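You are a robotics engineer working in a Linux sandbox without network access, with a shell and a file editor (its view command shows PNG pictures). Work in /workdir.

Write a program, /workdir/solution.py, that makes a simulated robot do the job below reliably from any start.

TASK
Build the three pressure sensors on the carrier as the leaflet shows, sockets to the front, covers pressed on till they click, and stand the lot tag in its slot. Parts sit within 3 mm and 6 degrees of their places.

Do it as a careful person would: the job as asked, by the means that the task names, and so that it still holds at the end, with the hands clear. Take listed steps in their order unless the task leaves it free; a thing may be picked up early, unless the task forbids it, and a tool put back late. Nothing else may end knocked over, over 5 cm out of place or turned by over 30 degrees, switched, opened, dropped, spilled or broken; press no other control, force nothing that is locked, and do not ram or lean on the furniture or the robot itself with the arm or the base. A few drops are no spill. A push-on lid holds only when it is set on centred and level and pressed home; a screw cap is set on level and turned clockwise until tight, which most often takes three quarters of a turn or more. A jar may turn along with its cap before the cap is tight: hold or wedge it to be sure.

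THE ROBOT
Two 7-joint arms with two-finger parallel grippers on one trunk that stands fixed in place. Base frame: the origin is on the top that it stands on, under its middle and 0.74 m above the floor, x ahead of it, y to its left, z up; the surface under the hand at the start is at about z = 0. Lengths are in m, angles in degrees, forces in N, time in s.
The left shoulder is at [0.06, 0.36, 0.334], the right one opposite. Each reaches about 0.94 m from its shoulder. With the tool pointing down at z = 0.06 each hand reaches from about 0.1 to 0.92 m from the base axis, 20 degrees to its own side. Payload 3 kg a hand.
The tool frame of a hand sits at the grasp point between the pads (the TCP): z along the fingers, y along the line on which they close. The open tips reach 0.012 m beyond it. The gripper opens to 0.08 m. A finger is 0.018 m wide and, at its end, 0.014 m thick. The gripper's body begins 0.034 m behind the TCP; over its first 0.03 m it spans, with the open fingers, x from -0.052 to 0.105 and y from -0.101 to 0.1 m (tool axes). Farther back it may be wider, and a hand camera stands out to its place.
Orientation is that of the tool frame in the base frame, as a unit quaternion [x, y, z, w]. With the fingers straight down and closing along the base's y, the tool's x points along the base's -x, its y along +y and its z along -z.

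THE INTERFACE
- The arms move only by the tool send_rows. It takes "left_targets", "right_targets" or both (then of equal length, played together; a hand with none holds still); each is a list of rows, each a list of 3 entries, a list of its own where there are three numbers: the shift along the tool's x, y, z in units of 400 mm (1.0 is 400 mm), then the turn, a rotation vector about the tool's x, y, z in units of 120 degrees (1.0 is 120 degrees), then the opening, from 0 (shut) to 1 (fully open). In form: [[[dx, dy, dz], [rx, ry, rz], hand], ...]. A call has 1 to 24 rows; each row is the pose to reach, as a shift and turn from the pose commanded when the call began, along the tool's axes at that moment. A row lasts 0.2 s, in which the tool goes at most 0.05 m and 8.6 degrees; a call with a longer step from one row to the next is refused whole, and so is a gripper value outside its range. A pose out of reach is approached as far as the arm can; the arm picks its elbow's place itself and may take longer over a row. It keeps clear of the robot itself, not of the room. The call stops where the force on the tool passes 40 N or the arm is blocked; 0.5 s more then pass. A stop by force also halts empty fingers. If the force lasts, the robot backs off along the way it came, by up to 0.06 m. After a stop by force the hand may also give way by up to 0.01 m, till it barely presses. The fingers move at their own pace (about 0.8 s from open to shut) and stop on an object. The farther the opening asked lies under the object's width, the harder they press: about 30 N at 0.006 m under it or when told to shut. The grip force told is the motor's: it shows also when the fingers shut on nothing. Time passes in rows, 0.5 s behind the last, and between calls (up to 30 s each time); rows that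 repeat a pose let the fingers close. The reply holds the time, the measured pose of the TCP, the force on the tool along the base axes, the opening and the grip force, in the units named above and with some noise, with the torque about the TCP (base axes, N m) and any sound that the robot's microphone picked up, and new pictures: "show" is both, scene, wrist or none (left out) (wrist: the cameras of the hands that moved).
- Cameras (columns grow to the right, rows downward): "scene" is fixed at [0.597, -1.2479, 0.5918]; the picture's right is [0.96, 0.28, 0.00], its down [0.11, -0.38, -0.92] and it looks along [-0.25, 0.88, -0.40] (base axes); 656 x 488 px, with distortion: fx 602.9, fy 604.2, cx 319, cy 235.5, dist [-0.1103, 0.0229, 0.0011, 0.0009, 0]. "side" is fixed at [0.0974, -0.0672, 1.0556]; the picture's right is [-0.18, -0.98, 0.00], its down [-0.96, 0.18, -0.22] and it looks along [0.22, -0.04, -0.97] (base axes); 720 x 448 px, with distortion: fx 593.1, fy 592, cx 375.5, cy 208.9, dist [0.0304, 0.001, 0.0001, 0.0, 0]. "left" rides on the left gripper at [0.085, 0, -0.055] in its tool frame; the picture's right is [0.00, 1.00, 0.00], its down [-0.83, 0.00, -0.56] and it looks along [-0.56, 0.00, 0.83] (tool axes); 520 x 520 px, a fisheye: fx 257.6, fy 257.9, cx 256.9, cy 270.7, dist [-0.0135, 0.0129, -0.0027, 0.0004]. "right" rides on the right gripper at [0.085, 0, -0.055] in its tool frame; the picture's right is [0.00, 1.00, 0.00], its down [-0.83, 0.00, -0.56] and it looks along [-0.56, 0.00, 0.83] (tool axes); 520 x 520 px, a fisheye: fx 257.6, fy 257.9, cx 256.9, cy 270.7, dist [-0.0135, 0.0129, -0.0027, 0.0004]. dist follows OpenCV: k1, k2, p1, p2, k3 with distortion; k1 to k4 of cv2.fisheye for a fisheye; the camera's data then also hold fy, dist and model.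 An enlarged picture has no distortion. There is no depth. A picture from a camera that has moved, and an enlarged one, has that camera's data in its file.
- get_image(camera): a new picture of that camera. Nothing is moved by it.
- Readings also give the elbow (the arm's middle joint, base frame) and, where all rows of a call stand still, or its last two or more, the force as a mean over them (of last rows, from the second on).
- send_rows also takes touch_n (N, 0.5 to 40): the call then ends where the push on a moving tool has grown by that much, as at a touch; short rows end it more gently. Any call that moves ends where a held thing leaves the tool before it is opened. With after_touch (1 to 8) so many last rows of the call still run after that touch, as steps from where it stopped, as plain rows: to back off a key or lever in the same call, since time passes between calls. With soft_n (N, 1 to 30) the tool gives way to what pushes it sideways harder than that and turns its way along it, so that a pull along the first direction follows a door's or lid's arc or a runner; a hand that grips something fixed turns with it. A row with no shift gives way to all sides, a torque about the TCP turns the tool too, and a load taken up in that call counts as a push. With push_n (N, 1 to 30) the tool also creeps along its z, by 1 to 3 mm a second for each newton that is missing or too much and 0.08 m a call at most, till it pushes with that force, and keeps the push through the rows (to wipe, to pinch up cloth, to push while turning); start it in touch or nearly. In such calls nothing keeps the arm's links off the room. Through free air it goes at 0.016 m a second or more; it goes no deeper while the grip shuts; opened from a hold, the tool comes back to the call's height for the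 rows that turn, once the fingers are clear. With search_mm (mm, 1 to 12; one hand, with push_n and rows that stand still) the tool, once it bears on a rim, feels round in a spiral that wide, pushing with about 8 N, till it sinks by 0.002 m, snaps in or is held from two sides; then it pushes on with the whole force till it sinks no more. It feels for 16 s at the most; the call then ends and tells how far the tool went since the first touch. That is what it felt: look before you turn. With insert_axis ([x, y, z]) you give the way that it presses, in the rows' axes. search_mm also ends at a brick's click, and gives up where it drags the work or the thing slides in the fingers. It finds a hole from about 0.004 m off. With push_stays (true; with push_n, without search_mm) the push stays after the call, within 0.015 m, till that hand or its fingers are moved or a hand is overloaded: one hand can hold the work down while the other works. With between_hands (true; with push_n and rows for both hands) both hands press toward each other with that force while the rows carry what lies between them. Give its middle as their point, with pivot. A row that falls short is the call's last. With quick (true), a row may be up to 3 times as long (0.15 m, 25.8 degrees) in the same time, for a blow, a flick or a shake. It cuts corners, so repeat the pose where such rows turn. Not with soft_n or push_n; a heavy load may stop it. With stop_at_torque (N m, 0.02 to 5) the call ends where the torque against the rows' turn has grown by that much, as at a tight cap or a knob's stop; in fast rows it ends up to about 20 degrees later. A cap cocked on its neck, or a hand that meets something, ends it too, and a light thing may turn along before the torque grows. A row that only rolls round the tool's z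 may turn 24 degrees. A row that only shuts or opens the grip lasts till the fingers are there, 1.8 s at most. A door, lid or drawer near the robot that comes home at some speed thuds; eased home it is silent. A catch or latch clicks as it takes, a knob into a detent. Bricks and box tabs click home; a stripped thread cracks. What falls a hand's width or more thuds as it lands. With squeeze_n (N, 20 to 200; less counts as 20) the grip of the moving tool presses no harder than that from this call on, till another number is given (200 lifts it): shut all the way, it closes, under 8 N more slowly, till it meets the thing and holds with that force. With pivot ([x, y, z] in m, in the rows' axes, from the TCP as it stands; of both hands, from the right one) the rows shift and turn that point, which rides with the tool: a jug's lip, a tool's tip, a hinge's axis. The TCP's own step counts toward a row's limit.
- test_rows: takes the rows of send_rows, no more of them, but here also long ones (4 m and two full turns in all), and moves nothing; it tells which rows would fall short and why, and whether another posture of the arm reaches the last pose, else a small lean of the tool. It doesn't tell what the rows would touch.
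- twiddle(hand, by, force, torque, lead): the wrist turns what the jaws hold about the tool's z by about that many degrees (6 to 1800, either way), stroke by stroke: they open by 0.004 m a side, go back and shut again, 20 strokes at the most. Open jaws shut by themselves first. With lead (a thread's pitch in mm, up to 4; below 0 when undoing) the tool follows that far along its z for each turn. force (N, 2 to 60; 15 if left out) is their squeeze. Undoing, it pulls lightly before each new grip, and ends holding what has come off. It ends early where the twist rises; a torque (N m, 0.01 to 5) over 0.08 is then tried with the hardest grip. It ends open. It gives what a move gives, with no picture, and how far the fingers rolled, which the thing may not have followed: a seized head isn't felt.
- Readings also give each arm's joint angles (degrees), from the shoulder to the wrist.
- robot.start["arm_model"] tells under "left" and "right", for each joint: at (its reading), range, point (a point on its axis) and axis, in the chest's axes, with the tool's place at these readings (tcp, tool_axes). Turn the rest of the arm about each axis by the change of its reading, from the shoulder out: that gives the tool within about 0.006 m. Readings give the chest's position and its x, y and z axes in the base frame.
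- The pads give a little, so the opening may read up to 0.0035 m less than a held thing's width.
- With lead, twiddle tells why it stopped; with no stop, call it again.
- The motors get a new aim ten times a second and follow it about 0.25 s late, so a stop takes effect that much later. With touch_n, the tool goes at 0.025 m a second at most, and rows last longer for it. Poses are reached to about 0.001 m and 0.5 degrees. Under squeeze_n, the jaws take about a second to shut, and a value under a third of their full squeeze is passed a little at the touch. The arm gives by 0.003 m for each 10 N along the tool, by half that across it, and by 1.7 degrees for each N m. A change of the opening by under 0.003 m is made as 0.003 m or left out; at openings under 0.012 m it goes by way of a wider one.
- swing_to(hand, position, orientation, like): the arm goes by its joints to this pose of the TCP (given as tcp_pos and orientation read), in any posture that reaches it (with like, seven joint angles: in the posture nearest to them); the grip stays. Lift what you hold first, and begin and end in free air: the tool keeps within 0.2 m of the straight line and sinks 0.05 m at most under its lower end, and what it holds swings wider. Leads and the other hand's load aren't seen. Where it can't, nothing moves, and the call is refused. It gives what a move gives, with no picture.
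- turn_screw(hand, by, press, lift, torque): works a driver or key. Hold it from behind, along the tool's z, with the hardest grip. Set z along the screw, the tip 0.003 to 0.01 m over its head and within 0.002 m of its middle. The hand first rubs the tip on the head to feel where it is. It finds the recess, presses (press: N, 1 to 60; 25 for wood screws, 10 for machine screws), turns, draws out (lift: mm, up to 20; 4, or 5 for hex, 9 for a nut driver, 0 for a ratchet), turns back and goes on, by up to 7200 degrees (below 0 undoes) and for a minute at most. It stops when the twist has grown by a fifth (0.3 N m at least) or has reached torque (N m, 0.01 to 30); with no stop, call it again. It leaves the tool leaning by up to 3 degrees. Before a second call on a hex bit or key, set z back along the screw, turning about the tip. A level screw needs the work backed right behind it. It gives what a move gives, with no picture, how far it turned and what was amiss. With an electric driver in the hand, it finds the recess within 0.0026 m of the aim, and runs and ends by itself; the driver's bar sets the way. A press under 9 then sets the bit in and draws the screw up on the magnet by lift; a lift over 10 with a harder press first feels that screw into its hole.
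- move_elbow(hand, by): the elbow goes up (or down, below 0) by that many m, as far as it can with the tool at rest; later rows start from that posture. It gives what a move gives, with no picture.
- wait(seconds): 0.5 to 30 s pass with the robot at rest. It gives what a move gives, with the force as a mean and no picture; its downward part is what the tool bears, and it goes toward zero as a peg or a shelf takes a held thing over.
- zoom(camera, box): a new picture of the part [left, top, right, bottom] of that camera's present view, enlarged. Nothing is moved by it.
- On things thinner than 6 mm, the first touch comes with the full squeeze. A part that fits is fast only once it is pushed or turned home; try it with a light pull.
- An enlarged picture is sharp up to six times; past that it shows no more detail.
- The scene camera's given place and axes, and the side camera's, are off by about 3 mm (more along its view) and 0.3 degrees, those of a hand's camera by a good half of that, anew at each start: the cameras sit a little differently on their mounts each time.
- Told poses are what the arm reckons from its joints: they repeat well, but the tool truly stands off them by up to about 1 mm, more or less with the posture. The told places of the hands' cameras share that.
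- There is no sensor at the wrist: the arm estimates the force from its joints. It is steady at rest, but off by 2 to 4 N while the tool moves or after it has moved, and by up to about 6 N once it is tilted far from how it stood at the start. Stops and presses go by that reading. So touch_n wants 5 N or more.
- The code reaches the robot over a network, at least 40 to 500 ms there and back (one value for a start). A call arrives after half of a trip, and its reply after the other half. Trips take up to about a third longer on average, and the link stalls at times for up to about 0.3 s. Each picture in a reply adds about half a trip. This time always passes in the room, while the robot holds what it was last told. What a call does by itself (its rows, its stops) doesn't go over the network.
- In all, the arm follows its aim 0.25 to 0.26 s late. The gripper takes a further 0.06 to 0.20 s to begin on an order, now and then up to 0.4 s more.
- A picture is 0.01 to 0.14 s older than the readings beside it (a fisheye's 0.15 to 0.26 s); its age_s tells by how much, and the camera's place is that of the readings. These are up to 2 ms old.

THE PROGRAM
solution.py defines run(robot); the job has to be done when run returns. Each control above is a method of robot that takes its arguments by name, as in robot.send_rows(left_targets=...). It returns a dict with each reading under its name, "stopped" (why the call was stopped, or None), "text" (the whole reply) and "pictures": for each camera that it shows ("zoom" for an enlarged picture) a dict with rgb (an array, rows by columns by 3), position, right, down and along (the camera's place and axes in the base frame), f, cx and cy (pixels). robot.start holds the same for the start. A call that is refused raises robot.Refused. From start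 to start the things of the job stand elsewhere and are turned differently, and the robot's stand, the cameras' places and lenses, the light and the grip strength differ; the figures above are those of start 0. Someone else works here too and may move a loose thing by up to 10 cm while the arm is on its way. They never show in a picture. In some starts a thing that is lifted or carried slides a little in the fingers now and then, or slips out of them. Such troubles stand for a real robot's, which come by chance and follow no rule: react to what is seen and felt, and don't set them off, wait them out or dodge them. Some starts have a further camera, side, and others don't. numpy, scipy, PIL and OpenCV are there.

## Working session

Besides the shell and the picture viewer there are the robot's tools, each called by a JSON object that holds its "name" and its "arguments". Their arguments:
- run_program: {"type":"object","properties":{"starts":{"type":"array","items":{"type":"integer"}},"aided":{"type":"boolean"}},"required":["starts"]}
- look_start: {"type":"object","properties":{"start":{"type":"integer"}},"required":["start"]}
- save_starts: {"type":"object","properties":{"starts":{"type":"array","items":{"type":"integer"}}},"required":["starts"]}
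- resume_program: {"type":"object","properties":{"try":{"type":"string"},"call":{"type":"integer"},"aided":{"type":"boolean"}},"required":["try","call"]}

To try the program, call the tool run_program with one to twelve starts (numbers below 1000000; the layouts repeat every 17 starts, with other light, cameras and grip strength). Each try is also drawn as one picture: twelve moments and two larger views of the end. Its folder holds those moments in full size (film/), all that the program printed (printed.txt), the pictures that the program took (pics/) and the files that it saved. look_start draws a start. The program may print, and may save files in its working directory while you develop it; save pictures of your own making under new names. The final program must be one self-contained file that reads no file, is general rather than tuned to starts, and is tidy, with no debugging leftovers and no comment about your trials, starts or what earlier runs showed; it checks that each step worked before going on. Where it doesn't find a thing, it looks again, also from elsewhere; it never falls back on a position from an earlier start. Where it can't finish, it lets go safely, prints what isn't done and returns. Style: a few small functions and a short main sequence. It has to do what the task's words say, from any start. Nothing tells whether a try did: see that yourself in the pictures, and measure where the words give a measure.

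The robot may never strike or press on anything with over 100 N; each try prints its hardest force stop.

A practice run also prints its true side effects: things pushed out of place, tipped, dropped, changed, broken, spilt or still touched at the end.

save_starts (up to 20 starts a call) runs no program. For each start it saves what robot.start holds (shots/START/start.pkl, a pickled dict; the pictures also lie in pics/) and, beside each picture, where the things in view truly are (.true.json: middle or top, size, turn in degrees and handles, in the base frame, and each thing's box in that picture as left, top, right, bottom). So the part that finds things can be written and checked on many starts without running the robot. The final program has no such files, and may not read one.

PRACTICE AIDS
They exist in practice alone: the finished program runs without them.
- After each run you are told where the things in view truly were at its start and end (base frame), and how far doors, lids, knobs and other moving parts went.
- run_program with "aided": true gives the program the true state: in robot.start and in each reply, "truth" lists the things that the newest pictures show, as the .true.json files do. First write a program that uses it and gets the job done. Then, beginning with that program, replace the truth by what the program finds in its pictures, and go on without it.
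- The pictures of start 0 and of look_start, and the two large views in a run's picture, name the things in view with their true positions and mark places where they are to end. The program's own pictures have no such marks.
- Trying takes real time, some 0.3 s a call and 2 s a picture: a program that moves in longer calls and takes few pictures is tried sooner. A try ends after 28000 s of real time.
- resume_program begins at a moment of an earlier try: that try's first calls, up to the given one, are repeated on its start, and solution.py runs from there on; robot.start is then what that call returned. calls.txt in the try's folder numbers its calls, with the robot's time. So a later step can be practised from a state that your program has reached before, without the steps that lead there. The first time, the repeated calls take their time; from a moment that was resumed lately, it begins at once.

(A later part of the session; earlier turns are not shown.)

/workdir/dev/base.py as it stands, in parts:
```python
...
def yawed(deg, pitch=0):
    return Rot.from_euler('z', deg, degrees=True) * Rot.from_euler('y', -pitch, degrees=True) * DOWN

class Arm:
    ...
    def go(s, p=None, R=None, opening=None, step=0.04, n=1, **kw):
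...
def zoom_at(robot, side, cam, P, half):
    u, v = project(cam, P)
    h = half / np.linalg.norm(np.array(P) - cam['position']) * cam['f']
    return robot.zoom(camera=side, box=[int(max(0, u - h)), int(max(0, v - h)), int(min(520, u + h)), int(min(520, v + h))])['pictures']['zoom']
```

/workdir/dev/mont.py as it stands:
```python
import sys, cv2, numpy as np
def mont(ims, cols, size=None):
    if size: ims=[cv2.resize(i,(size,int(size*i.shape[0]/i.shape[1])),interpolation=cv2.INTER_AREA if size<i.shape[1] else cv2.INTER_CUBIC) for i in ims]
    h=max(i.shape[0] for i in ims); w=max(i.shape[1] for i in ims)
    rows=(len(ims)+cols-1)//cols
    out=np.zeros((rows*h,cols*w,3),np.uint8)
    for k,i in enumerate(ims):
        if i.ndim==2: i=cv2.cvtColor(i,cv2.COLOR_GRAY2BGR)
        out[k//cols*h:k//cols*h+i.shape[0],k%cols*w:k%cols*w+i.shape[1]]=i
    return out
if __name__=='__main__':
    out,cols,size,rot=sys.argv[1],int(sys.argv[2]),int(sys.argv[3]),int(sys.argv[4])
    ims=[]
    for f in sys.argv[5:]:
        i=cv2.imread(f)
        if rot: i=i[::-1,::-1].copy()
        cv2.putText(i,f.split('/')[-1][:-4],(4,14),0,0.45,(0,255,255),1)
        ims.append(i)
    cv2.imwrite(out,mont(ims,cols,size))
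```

View /workdir/v/a.png

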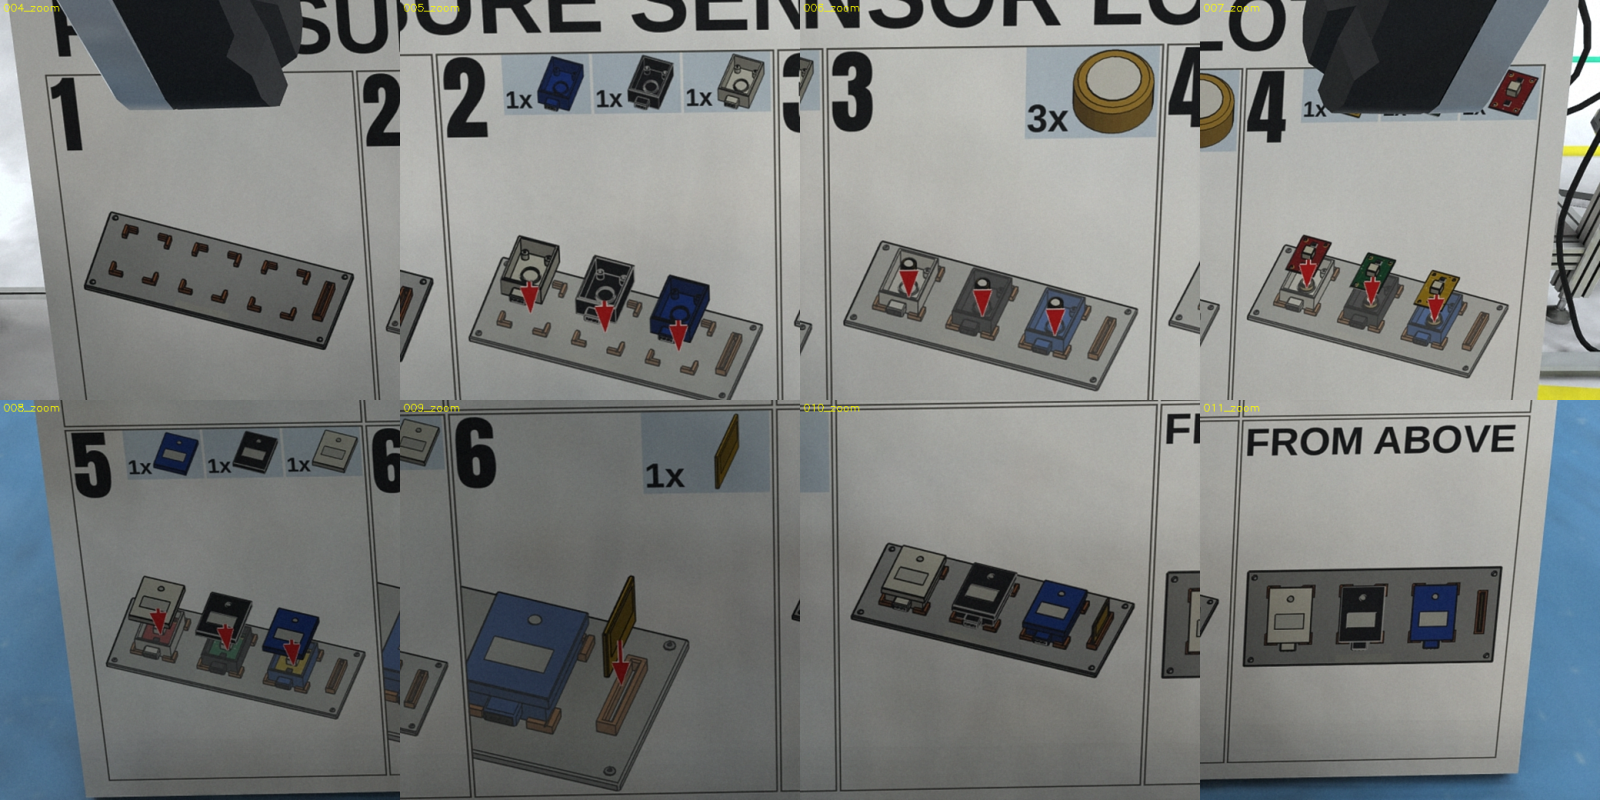

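View /workdir/v/b.png

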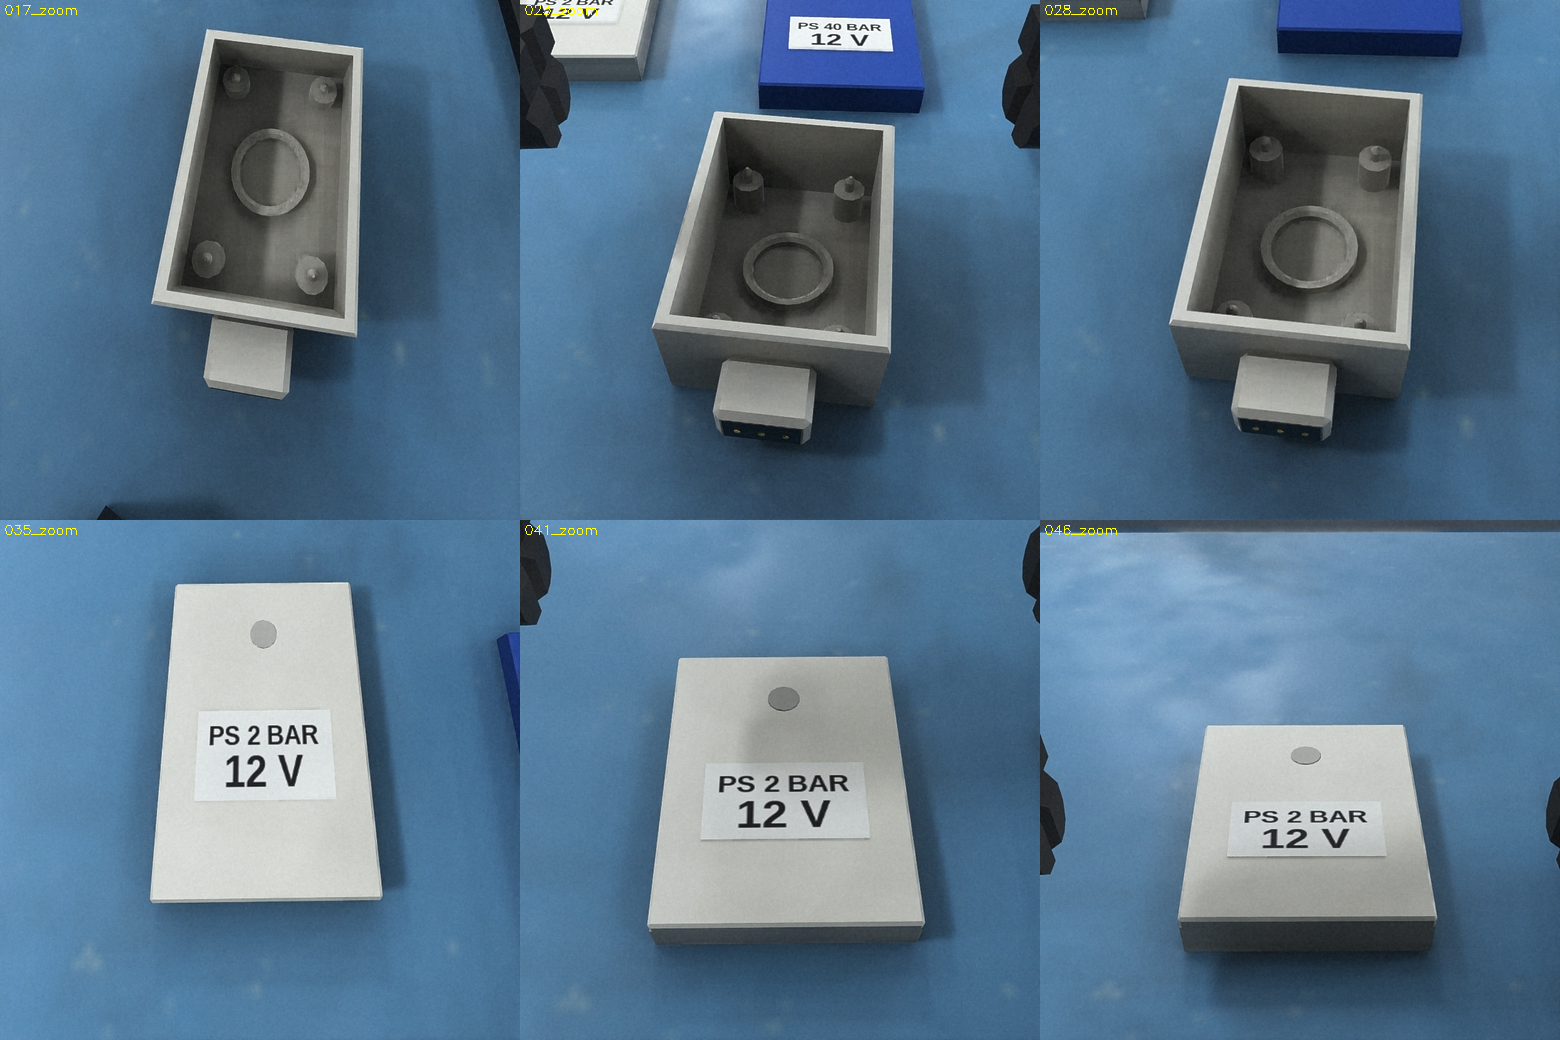

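View /workdir/v/c.png

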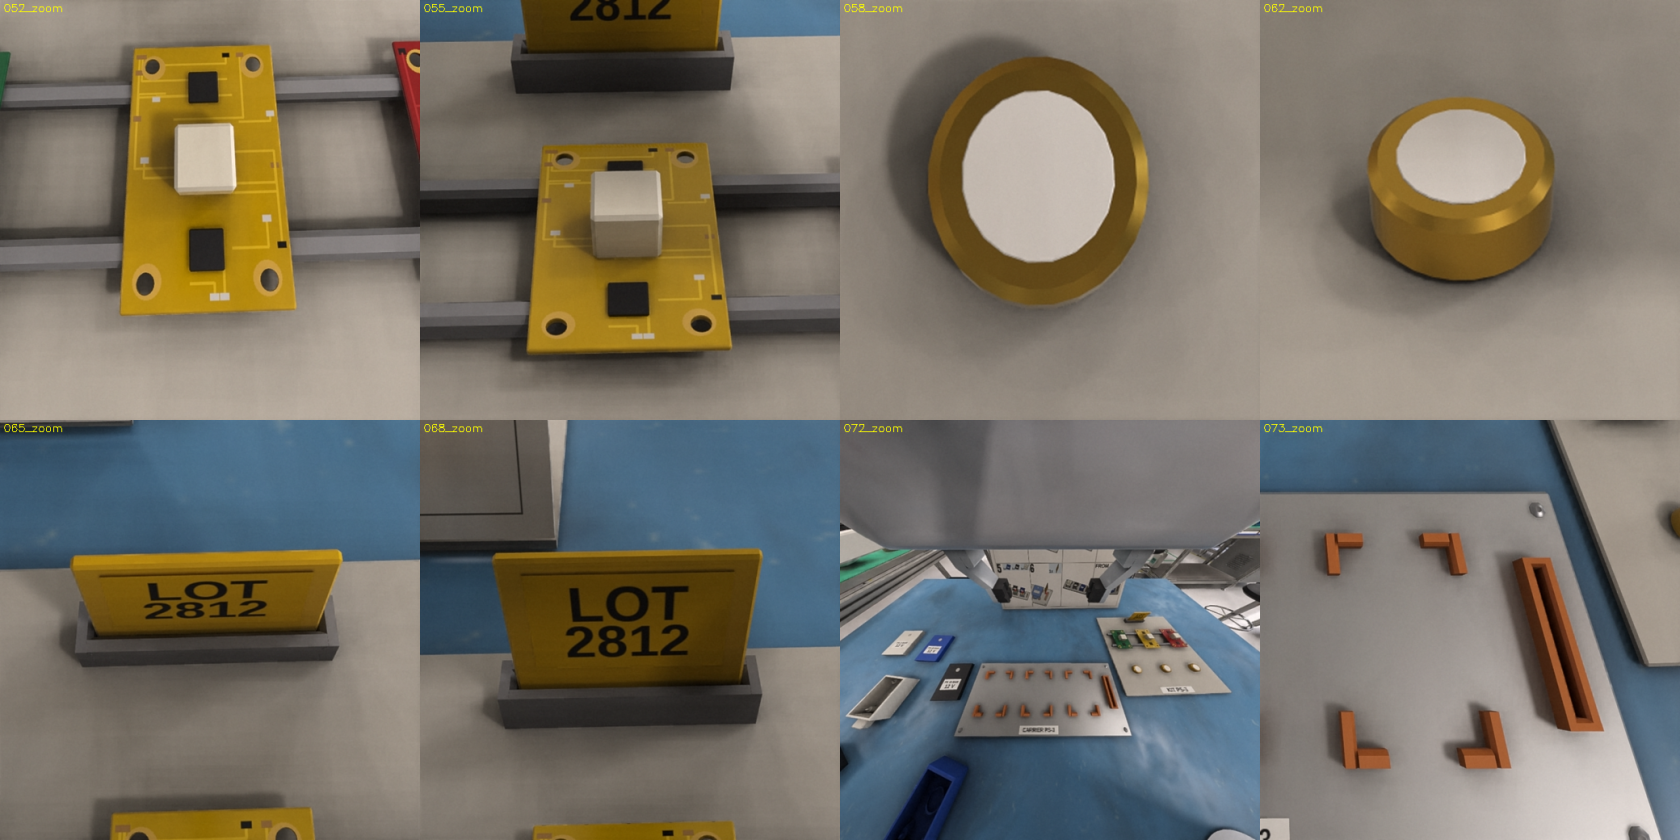

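```bash
cd /workdir; cat > dev/truth.py <<'EOF'
import json,glob,pickle,numpy as np
def things(i):
    T={}
    for f in glob.glob(f'/workdir/shots/{i}/pics/*.true.json'):
        for t in json.load(open(f))['things']:
            T[(t['name'],tuple(t['centre']))]=t
    return [T[k] for k in sorted(T)]
def loadpic(path):
    import cv2
    c=json.load(open(path[:-4]+'.json'))
    c={k:(np.array(v) if isinstance(v,list) else v) for k,v in c.items()}
    c['rgb']=cv2.imread(path)[...,::-1].copy()
    return c
EOF
python3 - <<'EOF'
import sys; sys.path.insert(0,'dev')
from truth import *
for i in range(17):
    T=things(i); lf=[t for t in T if t['name']=='leaflet'][0]
    print(i,'LF',lf['centre'][:2],lf['yaw'],'|',' '.join(f"{t['name'][:3]}{t['name'].split()[-1][0].upper()}({t['centre'][0]*1000:.0f},{t['centre'][1]*1000:.0f},{t['yaw']+90:.0f};r{np.hypot(t['centre'][0]-.06,abs(t['centre'][1])-.36)*1000:.0f})" for t in T if 'hous' in t['name'] or 'cover' in t['name'] or 'holder' in t['name']), 'cell r', [int(np.hypot(t['centre'][0]-.06,t['centre'][1]+.36)*1000) for t in T if 'cell' in t['name']], len(T))
EOF
cat > dev/e3.py <<'EOF'
def run(robot):
    L, R = Arm(robot, 'left'), Arm(robot, 'right')
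    T = {t['name']: t for t in robot.start['truth']}
    L.go([L.p[0], L.p[1], 0.36])
    L.go([0.35, 0.25, 0.36])
    # right hand seen by the left camera
    R.go([0.40, -0.05, 0.22], yawed(0), opening=0.018)
    L.go([0.35, 0.25, 0.2])
    L.go([0.40, 0.17, 0.22], yawed(-90, 30))
    cam = robot.get_image(camera='left')['pictures']['left']
    zoom_at(robot, 'left', cam, [0.40, -0.05, 0.25], 0.07)
    R.go(R=yawed(90))
    zoom_at(robot, 'left', cam, [0.40, -0.05, 0.25], 0.07)
    zoom_at(robot, 'left', cam, [0.40, -0.05, 0.28], 0.14)
    print(R.r['text'])
    R.go(opening=0.08, n=6)
    zoom_at(robot, 'left', cam, [0.40, -0.05, 0.25], 0.09)
    R.go(opening=0.0, n=6)
    zoom_at(robot, 'left', cam, [0.40, -0.05, 0.25], 0.07)
    R.go(R=yawed(0), opening=0.08)
    R.go([0.40, -0.40, 0.22])
    L.go([0.35, 0.25, 0.2], yawed(0))
    for side, A in (('left', L), ('right', R)):
        for x, y, yaw in ((0.161, 0.237, -28), (0.149, 0.034, -15), (0.139, 0.119, 30), (0.173, 0.252, 0), (0.206, 0.42, 2), (0.212, 0.382, -25), (0.186, -0.426, 76), (0.186, -0.426, -104), (0.192, -0.328, 90), (0.192, -0.328, -90)):
            if (side == 'left' and y < 0): continue
            rows = []
            for z in (0.15, 0.10, 0.06, 0.02):
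                d = A.R.inv().apply(np.array([x, y, z]) - A.p); w = (A.R.inv() * yawed(yaw)).as_rotvec(degrees=True)
                rows.append([list(d / 0.4), list(w / 120), 1.0])
            r = robot.test_rows(**{side + '_targets': rows})
            print(side, x, y, yaw, r['text'])
    print(r)
EOF
cat dev/base.py dev/e3.py > solution.py
```

```text
0 LF [0.638, -0.168] -89.0 | blaC(306,88,1;r367) blaH(161,237,-28;r159) bluC(388,182,-2;r373) bluH(149,34,-15;r338) senH(388,-404,1;r331) whiC(404,280,0;r353) whiH(271,202,-7;r264) cell r [270, 273, 295] 15
1 LF [0.571, 0.155] -94.0 | blaC(375,249,33;r334) blaH(209,456,34;r177) bluC(384,349,3;r324) bluH(193,242,20;r178) senH(330,-274,3;r283) whiC(446,443,19;r395) whiH(271,340,-9;r212) cell r [258, 227, 216] 15
2 LF [0.588, 0.029] -88.0 | blaC(407,154,8;r404) blaH(212,382,-25;r154) bluC(400,257,-25;r355) bluH(201,206,-26;r209) senH(251,-327,1;r194) whiC(516,383,-4;r457) whiH(211,295,-10;r164) cell r [166, 136, 139] 15
3 LF [0.558, 0.002] -90.0 | blaC(403,184,0;r386) blaH(260,402,-25;r204) bluC(483,287,-8;r429) bluH(297,223,9;r274) senH(300,-341,18;r241) whiC(468,390,-3;r409) whiH(173,252,0;r156) cell r [176, 185, 217] 15
4 LF [0.629, -0.037] -93.0 | blaC(419,163,29;r409) blaH(256,395,-34;r199) bluC(402,327,32;r344) bluH(139,119,30;r254) senH(254,-343,4;r195) whiC(509,303,20;r453) whiH(173,226,-4;r175) cell r [155, 137, 151] 15
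5 LF [0.642, -0.091] -89.0 | blaC(324,109,7;r364) blaH(282,274,-37;r238) bluC(384,185,1;r368) bluH(152,1,14;r371) senH(359,-432,20;r308) whiC(496,228,13;r456) whiH(161,210,-13;r181) cell r [221, 260, 310] 15
6 LF [0.574, -0.119] -93.0 | blaC(411,168,-26;r400) blaH(206,420,2;r158) bluC(479,306,10;r422) bluH(243,207,-11;r239) senH(259,-371,-14;r199) whiC(369,439,-15;r319) whiH(250,311,13;r196) cell r [142, 143, 173] 15
7 LF [0.583, 0.201] -94.0 | blaC(380,311,-1;r324) blaH(184,530,9;r210) bluC(320,434,-6;r270) bluH(276,301,19;r224) senH(305,-274,-22;r260) whiC(322,527,23;r311) whiH(190,405,-12;r138) cell r [170, 218, 276] 15
8 LF [0.605, 0.092] -96.0 | blaC(394,205,12;r368) blaH(206,402,-27;r152) bluC(431,289,10;r378) bluH(284,192,-4;r280) senH(338,-328,9;r280) whiC(334,435,19;r284) whiH(261,297,-12;r211) cell r [229, 222, 236] 15
9 LF [0.636, 0.012] -92.0 | blaC(423,131,-4;r429) blaH(223,427,-7;r176) bluC(382,358,37;r322) bluH(253,221,0;r238) senH(308,-356,-23;r248) whiC(500,320,-6;r442) whiH(199,295,12;r153) cell r [171, 195, 239] 15
10 LF [0.617, 0.125] -89.0 | blaC(428,299,-23;r373) blaH(184,531,-2;r211) bluC(437,403,7;r379) bluH(292,329,-32;r234) senH(282,-251,-4;r247) whiC(305,531,-3;r299) whiH(199,419,-9;r151) cell r [164, 199, 248] 15
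11 LF [0.622, -0.234] -86.0 | blaC(397,81,7;r438) blaH(267,212,25;r254) bluC(387,177,-5;r375) bluH(211,104,24;r297) senH(301,-450,20;r257) whiC(304,350,-5;r244) whiH(153,227,-28;r162) cell r [168, 215, 273] 15
12 LF [0.615, 0.036] -84.0 | blaC(420,297,9;r365) blaH(287,521,19;r278) bluC(398,403,24;r341) bluH(138,177,-14;r199) senH(317,-271,27;r272) whiC(422,499,2;r388) whiH(248,409,5;r194) cell r [214, 214, 236] 15
13 LF [0.587, -0.051] -89.0 | blaC(502,204,-1;r469) blaH(293,457,-15;r252) bluC(488,309,25;r431) bluH(238,278,-7;r196) senH(275,-306,27;r222) whiC(449,472,19;r405) whiH(208,364,-12;r148) cell r [159, 165, 197] 15
14 LF [0.623, 0.113] -95.0 | blaC(438,297,-4;r383) blaH(142,489,9;r153) bluC(361,460,28;r317) bluH(260,341,3;r201) senH(382,-260,-4;r337) whiC(515,440,3;r462) whiH(195,412,6;r145) cell r [261, 283, 320] 15
15 LF [0.593, 0.157] -91.0 | blaC(412,240,12;r372) blaH(262,499,-22;r245) bluC(433,377,12;r373) bluH(246,295,-8;r197) senH(343,-254,-31;r302) whiC(402,529,-8;r381) whiH(238,407,-20;r184) cell r [211, 270, 333] 15
16 LF [0.607, -0.008] -81.0 | blaC(397,57,-35;r453) blaH(239,315,-38;r185) bluC(373,172,12;r365) bluH(246,125,-28;r300) senH(340,-463,16;r298) whiC(365,309,-6;r309) whiH(155,225,1;r165) cell r [211, 253, 306] 15
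```

{"name": "run_program", "arguments": {"starts": [0], "aided": true}}

```text
start 0: the program ran to its end; ended at 29 s after 33 calls; force stops 0; side effects: none; picture: runs/004_start0/film.png
truly, at the start (base frame, m): lot tag middle [0.478, -0.402, 0.027], turned -89.0 degrees; white sensor housing middle [0.271, 0.202, 0.014], turned -97.0 degrees; pressure cell middle [0.329, -0.336, 0.01], turned -89.0 degrees; red sensor board middle [0.413, -0.478, 0.02], turned -89.0 degrees; black sensor housing middle [0.161, 0.237, 0.014], turned -118.0 degrees; pressure cell middle [0.33, -0.406, 0.01], turned -89.0 degrees; green sensor board middle [0.409, -0.33, 0.02], turned -89.0 degrees; blue sensor housing middle [0.149, 0.034, 0.014], turned -105.0 degrees; pressure cell middle [0.332, -0.476, 0.01], turned -89.0 degrees; yellow sensor board middle [0.411, -0.404, 0.02], turned -89.0 degrees; white sensor cover middle [0.404, 0.28, 0.005], turned -90.0 degrees; black sensor cover middle [0.306, 0.088, 0.005], turned -89.0 degrees; blue sensor cover middle [0.388, 0.182, 0.005], turned -92.0 degrees; leaflet middle [0.638, -0.168, 0.133], turned -89.0 degrees; sensor parts holder middle [0.388, -0.404, 0.008], turned -89.0 degrees
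truly, at the end (base frame, m): lot tag middle [0.478, -0.402, 0.027], turned -89.0 degrees; white sensor housing middle [0.271, 0.202, 0.014], turned -97.0 degrees; pressure cell middle [0.329, -0.336, 0.01], turned -89.0 degrees; red sensor board middle [0.413, -0.478, 0.02], turned -89.0 degrees; black sensor housing middle [0.161, 0.237, 0.014], turned -118.0 degrees; pressure cell middle [0.33, -0.406, 0.01], turned -89.0 degrees; green sensor board middle [0.409, -0.33, 0.02], turned -89.0 degrees; blue sensor housing middle [0.149, 0.034, 0.014], turned -105.0 degrees; pressure cell middle [0.332, -0.476, 0.01], turned -89.0 degrees; yellow sensor board middle [0.411, -0.404, 0.02], turned -89.0 degrees; white sensor cover middle [0.404, 0.28, 0.005], turned -90.0 degrees; black sensor cover middle [0.306, 0.088, 0.005], turned -89.0 degrees; blue sensor cover middle [0.388, 0.182, 0.005], turned -92.0 degrees; sensor parts holder middle [0.388, -0.404, 0.008], turned -89.0 degrees; leaflet middle [0.638, -0.168, 0.133], turned -89.0 degrees
hort by 0.144 m and 56.0 degrees; no clear posture reaches the last pose from here)", 'right hand would fall short': "row 1, 2, 3, 4 (row 1: the arm would meet the robot's body; short by 0.144 m and 56.0 degrees; no clear posture reaches the last pose from here)", 'truth': [{'name': 'lot tag', 'centre': [0.478, -0.402, 0.027], 'size': [0.05, 0.003, 0.042], 'yaw': -89.0, 'tilt': 0, 'foot_top_z': [0.006, 0.048]}, {'name': 'white sensor housing', 'centre': [0.271, 0.202, 0.014], 'size': [0.048, 0.082, 0.028], 'yaw': -97.0, 'tilt': 0, 'foot_top_z': [0.0, 0.028]}, {'name': 'pressure cell', 'centre': [0.329, -0.336, 0.01], 'size': [0.018, 0.018, 0.009], 'yaw': -89.0, 'tilt': 0, 'foot_top_z': [0.006, 0.015]}, {'name': 'red sensor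 board', 'centre': [0.413, -0.478, 0.02], 'size': [0.039, 0.059, 0.014], 'yaw': -89.0, 'tilt': 0, 'foot_top_z': [0.013, 0.027]}, {'name': 'black sensor housing', 'centre': [0.161, 0.237, 0.014], 'size': [0.048, 0.082, 0.028], 'yaw': -118.0, 'tilt': 0, 'foot_top_z': [0.0, 0.028]}, {'name': 'pressure cell', 'centre': [0.33, -0.406, 0.01], 'size': [0.018, 0.018, 0.009], 'yaw': -89.0, 'tilt': 0, 'foot_top_z': [0.006, 0.015]}, {'name': 'green sensor board', 'centre': [0.409, -0.33, 0.02], 'size': [0.039, 0.059, 0.014], 'yaw': -89.0, 'tilt': 0, 'foot_top_z': [0.013, 0.027]}, {'name': 'blue sensor housing', 'centre': [0.149, 0.034, 0.014], 'size': [0.048, 0.082, 0.028], 'yaw': -105.0, 'tilt': 0, 'foot_top_z': [0.0, 0.028]}, {'name': 'pressure cell', 'centre': [0.332, -0.476, 0.01], 'size': [0.018, 0.018, 0.009], 'yaw': -89.0, 'tilt': 0, 'foot_top_z': [0.006, 0.015]}, {'name': 'yellow sensor board', 'centre': [0.411, -0.404, 0.02], 'size': [0.039, 0.059, 0.014], 'yaw': -89.0, 'tilt': 0, 'foot_top_z': [0.013, 0.027]}, {'name': 'white sensor cover', 'centre': [0.404, 0.28, 0.005], 'size': [0.055, 0.075, 0.01], 'yaw': -90.0, 'tilt': 0, 'foot_top_z': [0.0, 0.01]}, {'name': 'black sensor cover', 'centre': [0.306, 0.088, 0.005], 'size': [0.055, 0.075, 0.01], 'yaw': -89.0, 'tilt': 0, 'foot_top_z': [0.0, 0.01]}, {'name': 'blue sensor cover', 'centre': [0.388, 0.182, 0.005], 'size': [0.055, 0.075, 0.01], 'yaw': -92.0, 'tilt': 0, 'foot_top_z': [0.0, 0.01]}, {'name': 'sensor parts holder', 'centre': [0.388, -0.404, 0.008], 'size': [0.23, 0.22, 0.016], 'yaw': -89.0, 'tilt': 0, 'foot_top_z': [0.0, 0.016]}, {'name': 'leaflet', 'centre': [0.638, -0.168, 0.133], 'size': [0.42, 0.193, 0.265], 'yaw': -89.0, 'tilt': 0, 'foot_top_z': [0.0, 0.265]}], 'pictures': {}}
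```

```bash
cd /workdir; grep -v "^{'st" runs/004_start0/printed.txt | cut -c1-330 | tail -22; Z=($(ls runs/004_start0/pics/*zoom.png)); python3 dev/mont.py v/a.png 3 480 1 ${Z[@]}
```

```text
right_joint angles: [4.5, -6.8, 38.0, 143.2, 6.6, 42.2, -53.0]
right_elbow: [0.083, -0.307, 0.6561]
right joints allow a turn about the tool's z of: [210.0, -160.0]
chest position: [-0.0001, 0.0002, 0.3339]
chest axes: [[1.0, 0.0, 0.0], [0.0, 1.0, 0.0], [0.0, 0.0, 1.0]]
stops so far: 1
left 0.161 0.237 -28 left hand would fall short: row 1, 2, 3, 4 (row 1: the arm would meet the robot's body; short by 0.143 m and 21.0 degrees; no clear posture reaches the last pose from here)
left 0.149 0.034 -15 every row is in reach
left 0.139 0.119 30 left hand would fall short: row 1, 2, 3, 4 (row 1: joint 2, 4 at its end (1 is at the shoulder); short by 0.115 m and 14.0 degrees; another posture of the arm reaches the last pose)
left 0.173 0.252 0 left hand would fall short: row 1, 2, 3, 4 (row 1: joint 2, 4 at its end (1 is at the shoulder); short by 0.116 m and 0.0 degrees; no clear posture reaches the last pose from here; it does with the tool turned by [11.0, 11.0, 0.0] degrees about the base axes)
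left 0.206 0.42 2 left hand would fall short: row 1, 2, 3, 4 (row 1: the arm would meet the robot's body; short by 0.172 m and 1.0 degrees; no clear posture reaches the last pose from here; it does with the tool turned by [-22.0, 21.0, 0.0] degrees about the base axes)
left 0.212 0.382 -25 left hand would fall short: row 1, 2, 3, 4 (row 1: the arm would meet the robot's body; short by 0.146 m and 19.0 degrees; no clear posture reaches the last pose from here; it does with the tool turned by [-27.0, 13.0, 0.0] degrees about the base axes)
right 0.161 0.237 -28 right hand would fall short: row 1, 2, 3, 4 (row 1: the arm would meet the other arm; short by 0.128 m and 5.0 degrees; no clear posture reaches the last pose from here; it does with the tool turned by [29.0, 9.0, 0.0] degrees about the base axes)
right 0.149 0.034 -15 every row is in reach
right 0.139 0.119 30 every row is in reach
right 0.173 0.252 0 right hand would fall short: row 1, 2, 3, 4 (row 1: the arm would meet the other arm; short by 0.147 m and 0.0 degrees; no clear posture reaches the last pose from here; it does with the tool turned by [21.0, 21.0, 0.0] degrees about the base axes)
right 0.206 0.42 2 right hand would fall short: row 1, 2, 3, 4 (row 1: the arm would meet the other arm; short by 0.311 m and 1.0 degrees; no clear posture reaches the last pose from here)
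right 0.212 0.382 -25 right hand would fall short: row 1, 2, 3, 4 (row 1: the arm would meet the other arm; short by 0.271 m and 8.0 degrees; no clear posture reaches the last pose from here)
right 0.186 -0.426 76 right hand would fall short: row 1, 2, 3, 4 (row 1: the arm would meet the robot's body; short by 0.137 m and 46.0 degrees; no clear posture reaches the last pose from here)
right 0.186 -0.426 -104 right hand would fall short: row 1, 2, 3, 4 (row 1: the arm would meet the robot's body; short by 0.138 m and 63.0 degrees; no clear posture reaches the last pose from here)
right 0.192 -0.328 90 right hand would fall short: row 1, 2, 3, 4 (row 1: the arm would meet the robot's body; short by 0.143 m and 55.0 degrees; no clear posture reaches the last pose from here)
right 0.192 -0.328 -90 right hand would fall short: row 1, 2, 3, 4 (row 1: the arm would meet the robot's body; short by 0.144 m and 56.0 degrees; no clear posture reaches the last pose from here)
```

View /workdir/v/a.png

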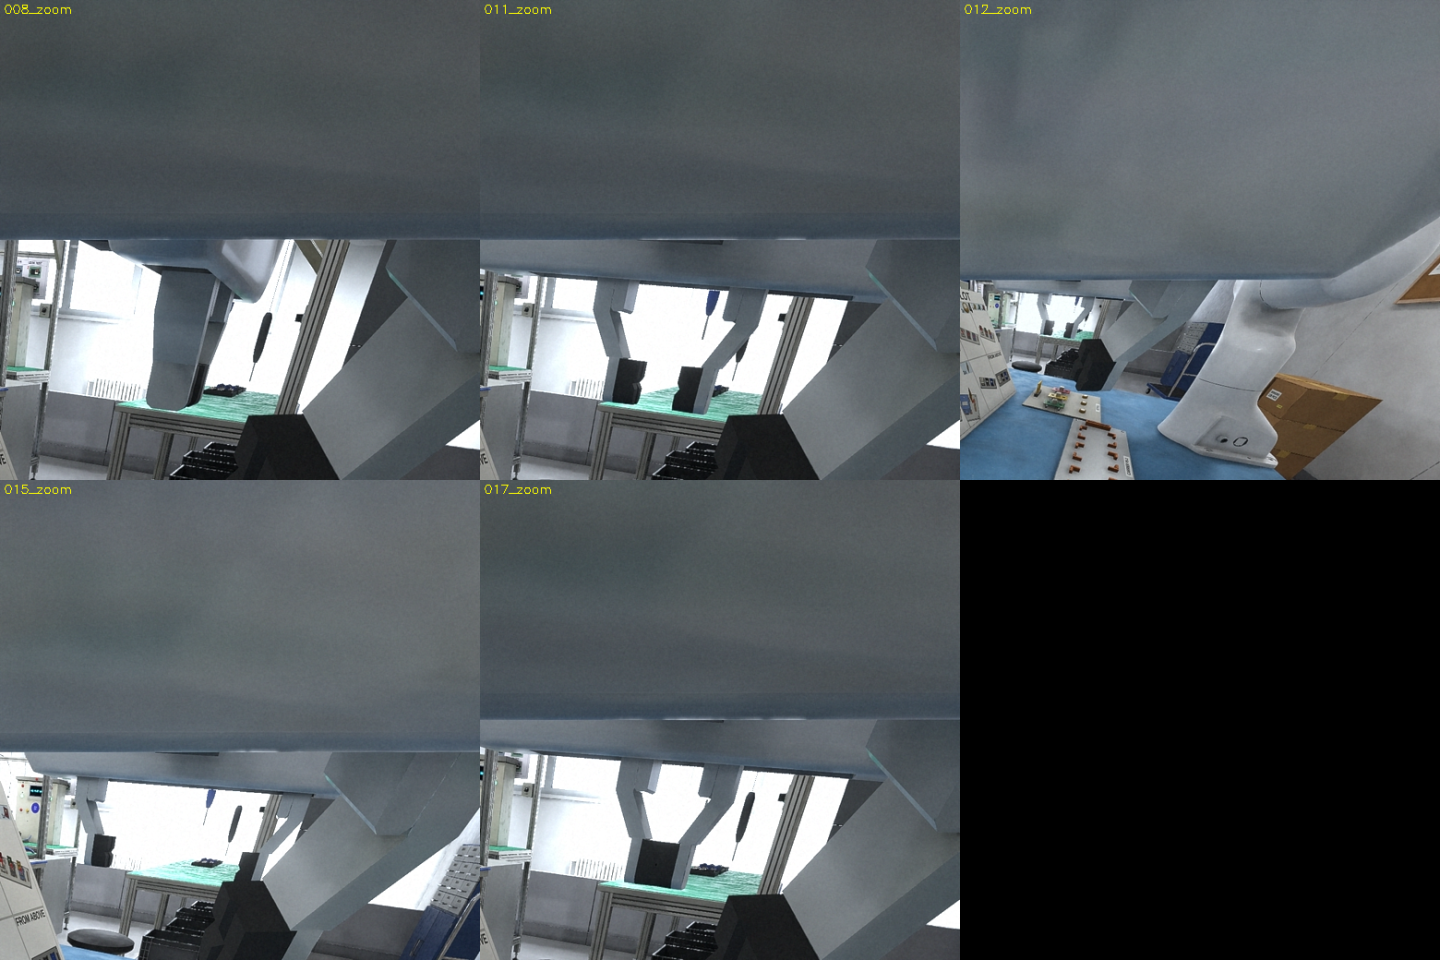

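```bash
cd /workdir; cat > dev/e4.py <<'EOF'
def lean(az, deg):
    a = np.radians(az)
    return Rot.from_rotvec(np.array([-np.sin(a), np.cos(a), 0]) * deg, degrees=True)
def verdict(t):
    if 'every row' in t: return 'OK '
    s = 'j' if 'at its end' in t else 'b' if 'body' in t or 'itself' in t else '?'
    return s + ('P' if 'another posture' in t else '-') + ('1' if 'row 1' in t else ' ')
def run(robot):
    L, R = Arm(robot, 'left'), Arm(robot, 'right')
    L.go([L.p[0], L.p[1], 0.36])
    L.go([0.40, 0.36, 0.36])
    L.go([0.40, 0.36, 0.15])
    seen = set()
    for az in (0, -50, 50):
        for ln in (0, 15, 30, 40):
            for yaw in (0, 180, -180, 90, -90) if az == 0 else (0, -az,):
                out = []
                for r in (0.135, 0.15, 0.17, 0.19, 0.21, 0.23, 0.25, 0.27):
                    u = np.array([np.cos(np.radians(az)), np.sin(np.radians(az)), 0])
                    Q = lean(az, ln) * yawed(az + yaw * 0.999)
                    rows = []
                    for rr, z in ((0.34, 0.1), (r + 0.02, 0.06), (r, 0.02)):
                        p = np.array([0.06, 0.36, z]) + u * rr
                        rows.append([list(L.R.inv().apply(p - L.p) / 0.4), list((L.R.inv() * Q).as_rotvec(degrees=True) / 120), 1.0])
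                    t = robot.test_rows(left_targets=rows)['text']
                    out.append(verdict(t))
                    if out[-1] not in seen: seen.add(out[-1]); print('   #', out[-1], t)
                print(f'az {az:4} lean {ln:3} yaw {yaw:5}', ' | '.join(out))
EOF
cat dev/base.py dev/e4.py > solution.py
```

```text
(no output)
```

{"name": "run_program", "arguments": {"starts": [0]}}

```text
start 0: the program ran to its end; ended at 20 s after 291 calls; force stops 0; side effects: none; picture: runs/005_start0/film.png
truly, at the start (base frame, m): lot tag middle [0.478, -0.402, 0.027], turned -89.0 degrees; white sensor housing middle [0.271, 0.202, 0.014], turned -97.0 degrees; pressure cell middle [0.329, -0.336, 0.01], turned -89.0 degrees; red sensor board middle [0.413, -0.478, 0.02], turned -89.0 degrees; black sensor housing middle [0.161, 0.237, 0.014], turned -118.0 degrees; pressure cell middle [0.33, -0.406, 0.01], turned -89.0 degrees; green sensor board middle [0.409, -0.33, 0.02], turned -89.0 degrees; blue sensor housing middle [0.149, 0.034, 0.014], turned -105.0 degrees; pressure cell middle [0.332, -0.476, 0.01], turned -89.0 degrees; yellow sensor board middle [0.411, -0.404, 0.02], turned -89.0 degrees; white sensor cover middle [0.404, 0.28, 0.005], turned -90.0 degrees; black sensor cover middle [0.306, 0.088, 0.005], turned -89.0 degrees; blue sensor cover middle [0.388, 0.182, 0.005], turned -92.0 degrees; leaflet middle [0.638, -0.168, 0.133], turned -89.0 degrees; sensor parts holder middle [0.388, -0.404, 0.008], turned -89.0 degrees
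truly, at the end (base frame, m): lot tag middle [0.478, -0.402, 0.027], turned -89.0 degrees; white sensor housing middle [0.271, 0.202, 0.014], turned -97.0 degrees; pressure cell middle [0.329, -0.336, 0.01], turned -89.0 degrees; red sensor board middle [0.413, -0.478, 0.02], turned -89.0 degrees; black sensor housing middle [0.161, 0.237, 0.014], turned -118.0 degrees; pressure cell middle [0.33, -0.406, 0.01], turned -89.0 degrees; green sensor board middle [0.409, -0.33, 0.02], turned -89.0 degrees; blue sensor housing middle [0.149, 0.034, 0.014], turned -105.0 degrees; pressure cell middle [0.332, -0.476, 0.01], turned -89.0 degrees; yellow sensor board middle [0.411, -0.404, 0.02], turned -89.0 degrees; white sensor cover middle [0.404, 0.28, 0.005], turned -90.0 degrees; black sensor cover middle [0.306, 0.088, 0.005], turned -89.0 degrees; blue sensor cover middle [0.388, 0.182, 0.005], turned -92.0 degrees; sensor parts holder middle [0.388, -0.404, 0.008], turned -89.0 degrees
es the last pose)
az    0 lean   0 yaw  -180 b-  | b-  | bP  | bP  | bP  | jP  | jP  | OK 
az    0 lean   0 yaw    90 j-  | j-  | j-  | j-  | jP  | OK  | OK  | OK 
az    0 lean   0 yaw   -90 j-  | j-  | j-  | j-  | jP  | OK  | OK  | OK 
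az    0 lean  15 yaw     0 j-  | j-  | j-  | OK  | OK  | OK  | OK  | OK 
az    0 lean  15 yaw   180 j-1 | jP1 | jP1 | jP1 | jP1 | jP1 | jP1 | jP1
az    0 lean  15 yaw  -180 b-  | bP  | bP  | bP  | OK  | OK  | OK  | OK 
az    0 lean  15 yaw    90 j-  | j-  | j-  | OK  | OK  | OK  | OK  | OK 
az    0 lean  15 yaw   -90 j-  | j-  | j-  | OK  | OK  | OK  | OK  | OK 
az    0 lean  30 yaw     0 j-  | b-  | OK  | OK  | OK  | OK  | OK  | OK 
az    0 lean  30 yaw   180 jP1 | jP1 | jP1 | jP1 | jP1 | jP1 | jP1 | jP1
az    0 lean  30 yaw  -180 jP  | OK  | OK  | OK  | OK  | OK  | OK  | OK 
az    0 lean  30 yaw    90 j-  | j-  | OK  | OK  | OK  | OK  | OK  | OK 
az    0 lean  30 yaw   -90 j-  | j-  | OK  | OK  | OK  | OK  | OK  | OK 
az    0 lean  40 yaw     0 b-  | OK  | OK  | OK  | OK  | OK  | OK  | OK 
az    0 lean  40 yaw   180 jP1 | jP1 | jP1 | jP1 | jP1 | jP1 | jP1 | jP1
az    0 lean  40 yaw  -180 OK  | OK  | OK  | OK  | OK  | OK  | OK  | OK 
az    0 lean  40 yaw    90 b-  | b-  | OK  | OK  | OK  | OK  | OK  | OK 
az    0 lean  40 yaw   -90 b-  | b-  | OK  | OK  | OK  | OK  | OK  | OK 
az  -50 lean   0 yaw     0 j-  | j-  | j-  | j-  | j-  | OK  | OK  | OK 
az  -50 lean   0 yaw    50 j-  | j-  | j-  | jP  | jP  | OK  | OK  | OK 
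az  -50 lean  15 yaw     0 j-  | j-  | j-  | b-  | OK  | OK  | OK  | OK 
az  -50 lean  15 yaw    50 j-  | j-  | jP  | OK  | OK  | OK  | OK  | OK 
az  -50 lean  30 yaw     0 j-  | b-  | OK  | OK  | OK  | OK  | OK  | OK 
az  -50 lean  30 yaw    50 b-  | OK  | OK  | OK  | OK  | OK  | OK  | OK 
az  -50 lean  40 yaw     0 b-  | OK  | OK  | OK  | OK  | OK  | OK  | OK 
az  -50 lean  40 yaw    50 b-  | OK  | OK  | OK  | OK  | OK  | OK  | OK 
az   50 lean   0 yaw     0 j-  | j-  | j-  | j-  | jP  | OK  | OK  | OK 
az   50 lean   0 yaw   -50 j-  | j-  | j-  | jP  | jP  | OK  | OK  | OK 
az   50 lean  15 yaw     0 j-  | j-  | j-  | OK  | OK  | OK  | OK  | OK 
az   50 lean  15 yaw   -50 j-  | j-  | jP  | OK  | OK  | OK  | OK  | OK 
az   50 lean  30 yaw     0 b-  | b-  | OK  | OK  | OK  | OK  | OK  | OK 
az   50 lean  30 yaw   -50 b-  | OK  | OK  | OK  | OK  | OK  | OK  | OK 
az   50 lean  40 yaw     0 b-  | OK  | OK  | OK  | OK  | OK  | OK  | OK 
az   50 lean  40 yaw   -50 b-  | OK  | OK  | OK  | OK  | OK  | OK  | OK
```

```bash
cd /workdir; cat > dev/e5.py <<'EOF'
def snap(robot, side, P, half):
    robot.wait(seconds=0.5)
    cam = robot.get_image(camera=side)['pictures'][side]
    return [zoom_at(robot, side, cam, p, half) for p in P]
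def run(robot):
    L, R = Arm(robot, 'left'), Arm(robot, 'right')
    T = {t['name']: t for t in robot.start['truth']}
    L.go([L.p[0], L.p[1], 0.36])
    L.go([0.40, 0.30, 0.36])
    # carrier, camera nearly straight down
    for y in (0.0, -0.11, -0.22):
        R.go([0.38, y, 0.10], yawed(0, -15))
        snap(robot, 'right', [[0.31, y, 0.006]], 0.07)
    R.go([0.36, -0.11, 0.3], yawed(0, -15))
    snap(robot, 'right', [[0.31, -0.11, 0.006]], 0.17)
    R.go([0.30, -0.11, 0.06], yawed(-90))
    snap(robot, 'right', [[0.31, -0.11, 0.006]], 0.06)
    R.go([0.30, -0.22, 0.06], yawed(0, 10))
    snap(robot, 'right', [[0.31, -0.22, 0.006]], 0.06)
    R.go([0.40, -0.36, 0.15], yawed(0))
    R.go([0.42, -0.44, 0.12], yawed(-170))
    snap(robot, 'right', [T['lot tag']['centre']], 0.04)
    R.go([0.45, -0.45, 0.12], yawed(-150))
    snap(robot, 'right', [T['lot tag']['centre']], 0.04)
    R.go([0.45, -0.40, 0.2], yawed(0))
    R.go([0.33, -0.15, 0.2], yawed(0), opening=0.018)
    L.go([0.33, 0.15, 0.30], yawed(-90, 45))
    snap(robot, 'left', [[0.33, -0.15, 0.25]], 0.11)
    R.go(R=yawed(90))
    snap(robot, 'left', [[0.33, -0.15, 0.21]], 0.04)
    R.go([0.40, -0.40, 0.2], yawed(0))
    L.go([0.33, 0.15, 0.25], yawed(0))
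    for name in ('black sensor housing', 'blue sensor housing', 'black sensor cover', 'blue sensor cover'):
        c = np.array(T[name]['centre'])
        L.go([max(c[0] + 0.03, 0.32), c[1], 0.12], yawed(0, -25 if c[0] < 0.25 else 0))
        snap(robot, 'left', [c], 0.055)
EOF
cat dev/base.py dev/e5.py > solution.py
```

```text
(no output)
```

{"name": "run_program", "arguments": {"starts": [0], "aided": true}}

```text
start 0: the program ran to its end; ended at 67 s after 63 calls; force stops 0; side effects: none; picture: runs/006_start0/film.png
truly, at the start (base frame, m): lot tag middle [0.478, -0.402, 0.027], turned -89.0 degrees; white sensor housing middle [0.271, 0.202, 0.014], turned -97.0 degrees; pressure cell middle [0.329, -0.336, 0.01], turned -89.0 degrees; red sensor board middle [0.413, -0.478, 0.02], turned -89.0 degrees; black sensor housing middle [0.161, 0.237, 0.014], turned -118.0 degrees; pressure cell middle [0.33, -0.406, 0.01], turned -89.0 degrees; green sensor board middle [0.409, -0.33, 0.02], turned -89.0 degrees; blue sensor housing middle [0.149, 0.034, 0.014], turned -105.0 degrees; pressure cell middle [0.332, -0.476, 0.01], turned -89.0 degrees; yellow sensor board middle [0.411, -0.404, 0.02], turned -89.0 degrees; white sensor cover middle [0.404, 0.28, 0.005], turned -90.0 degrees; black sensor cover middle [0.306, 0.088, 0.005], turned -89.0 degrees; blue sensor cover middle [0.388, 0.182, 0.005], turned -92.0 degrees; leaflet middle [0.638, -0.168, 0.133], turned -89.0 degrees; sensor parts holder middle [0.388, -0.404, 0.008], turned -89.0 degrees
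truly, at the end (base frame, m): lot tag middle [0.478, -0.402, 0.027], turned -89.0 degrees; white sensor housing middle [0.271, 0.202, 0.014], turned -97.0 degrees; pressure cell middle [0.329, -0.336, 0.01], turned -89.0 degrees; red sensor board middle [0.413, -0.478, 0.02], turned -89.0 degrees; black sensor housing middle [0.161, 0.237, 0.014], turned -118.0 degrees; pressure cell middle [0.33, -0.406, 0.01], turned -89.0 degrees; green sensor board middle [0.409, -0.33, 0.02], turned -89.0 degrees; blue sensor housing middle [0.149, 0.034, 0.014], turned -105.0 degrees; pressure cell middle [0.332, -0.476, 0.01], turned -89.0 degrees; yellow sensor board middle [0.411, -0.404, 0.02], turned -89.0 degrees; white sensor cover middle [0.404, 0.28, 0.005], turned -90.0 degrees; black sensor cover middle [0.306, 0.088, 0.005], turned -89.0 degrees; blue sensor cover middle [0.388, 0.182, 0.005], turned -92.0 degrees; sensor parts holder middle [0.388, -0.404, 0.008], turned -89.0 degrees; leaflet middle [0.638, -0.168, 0.133], turned -89.0 degrees
```

```bash
cd /workdir; Z=($(ls runs/006_start0/pics/*zoom.png)); python3 dev/mont.py v/a.png 4 400 1 ${Z[@]:2}
```

```text
(no output)
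```

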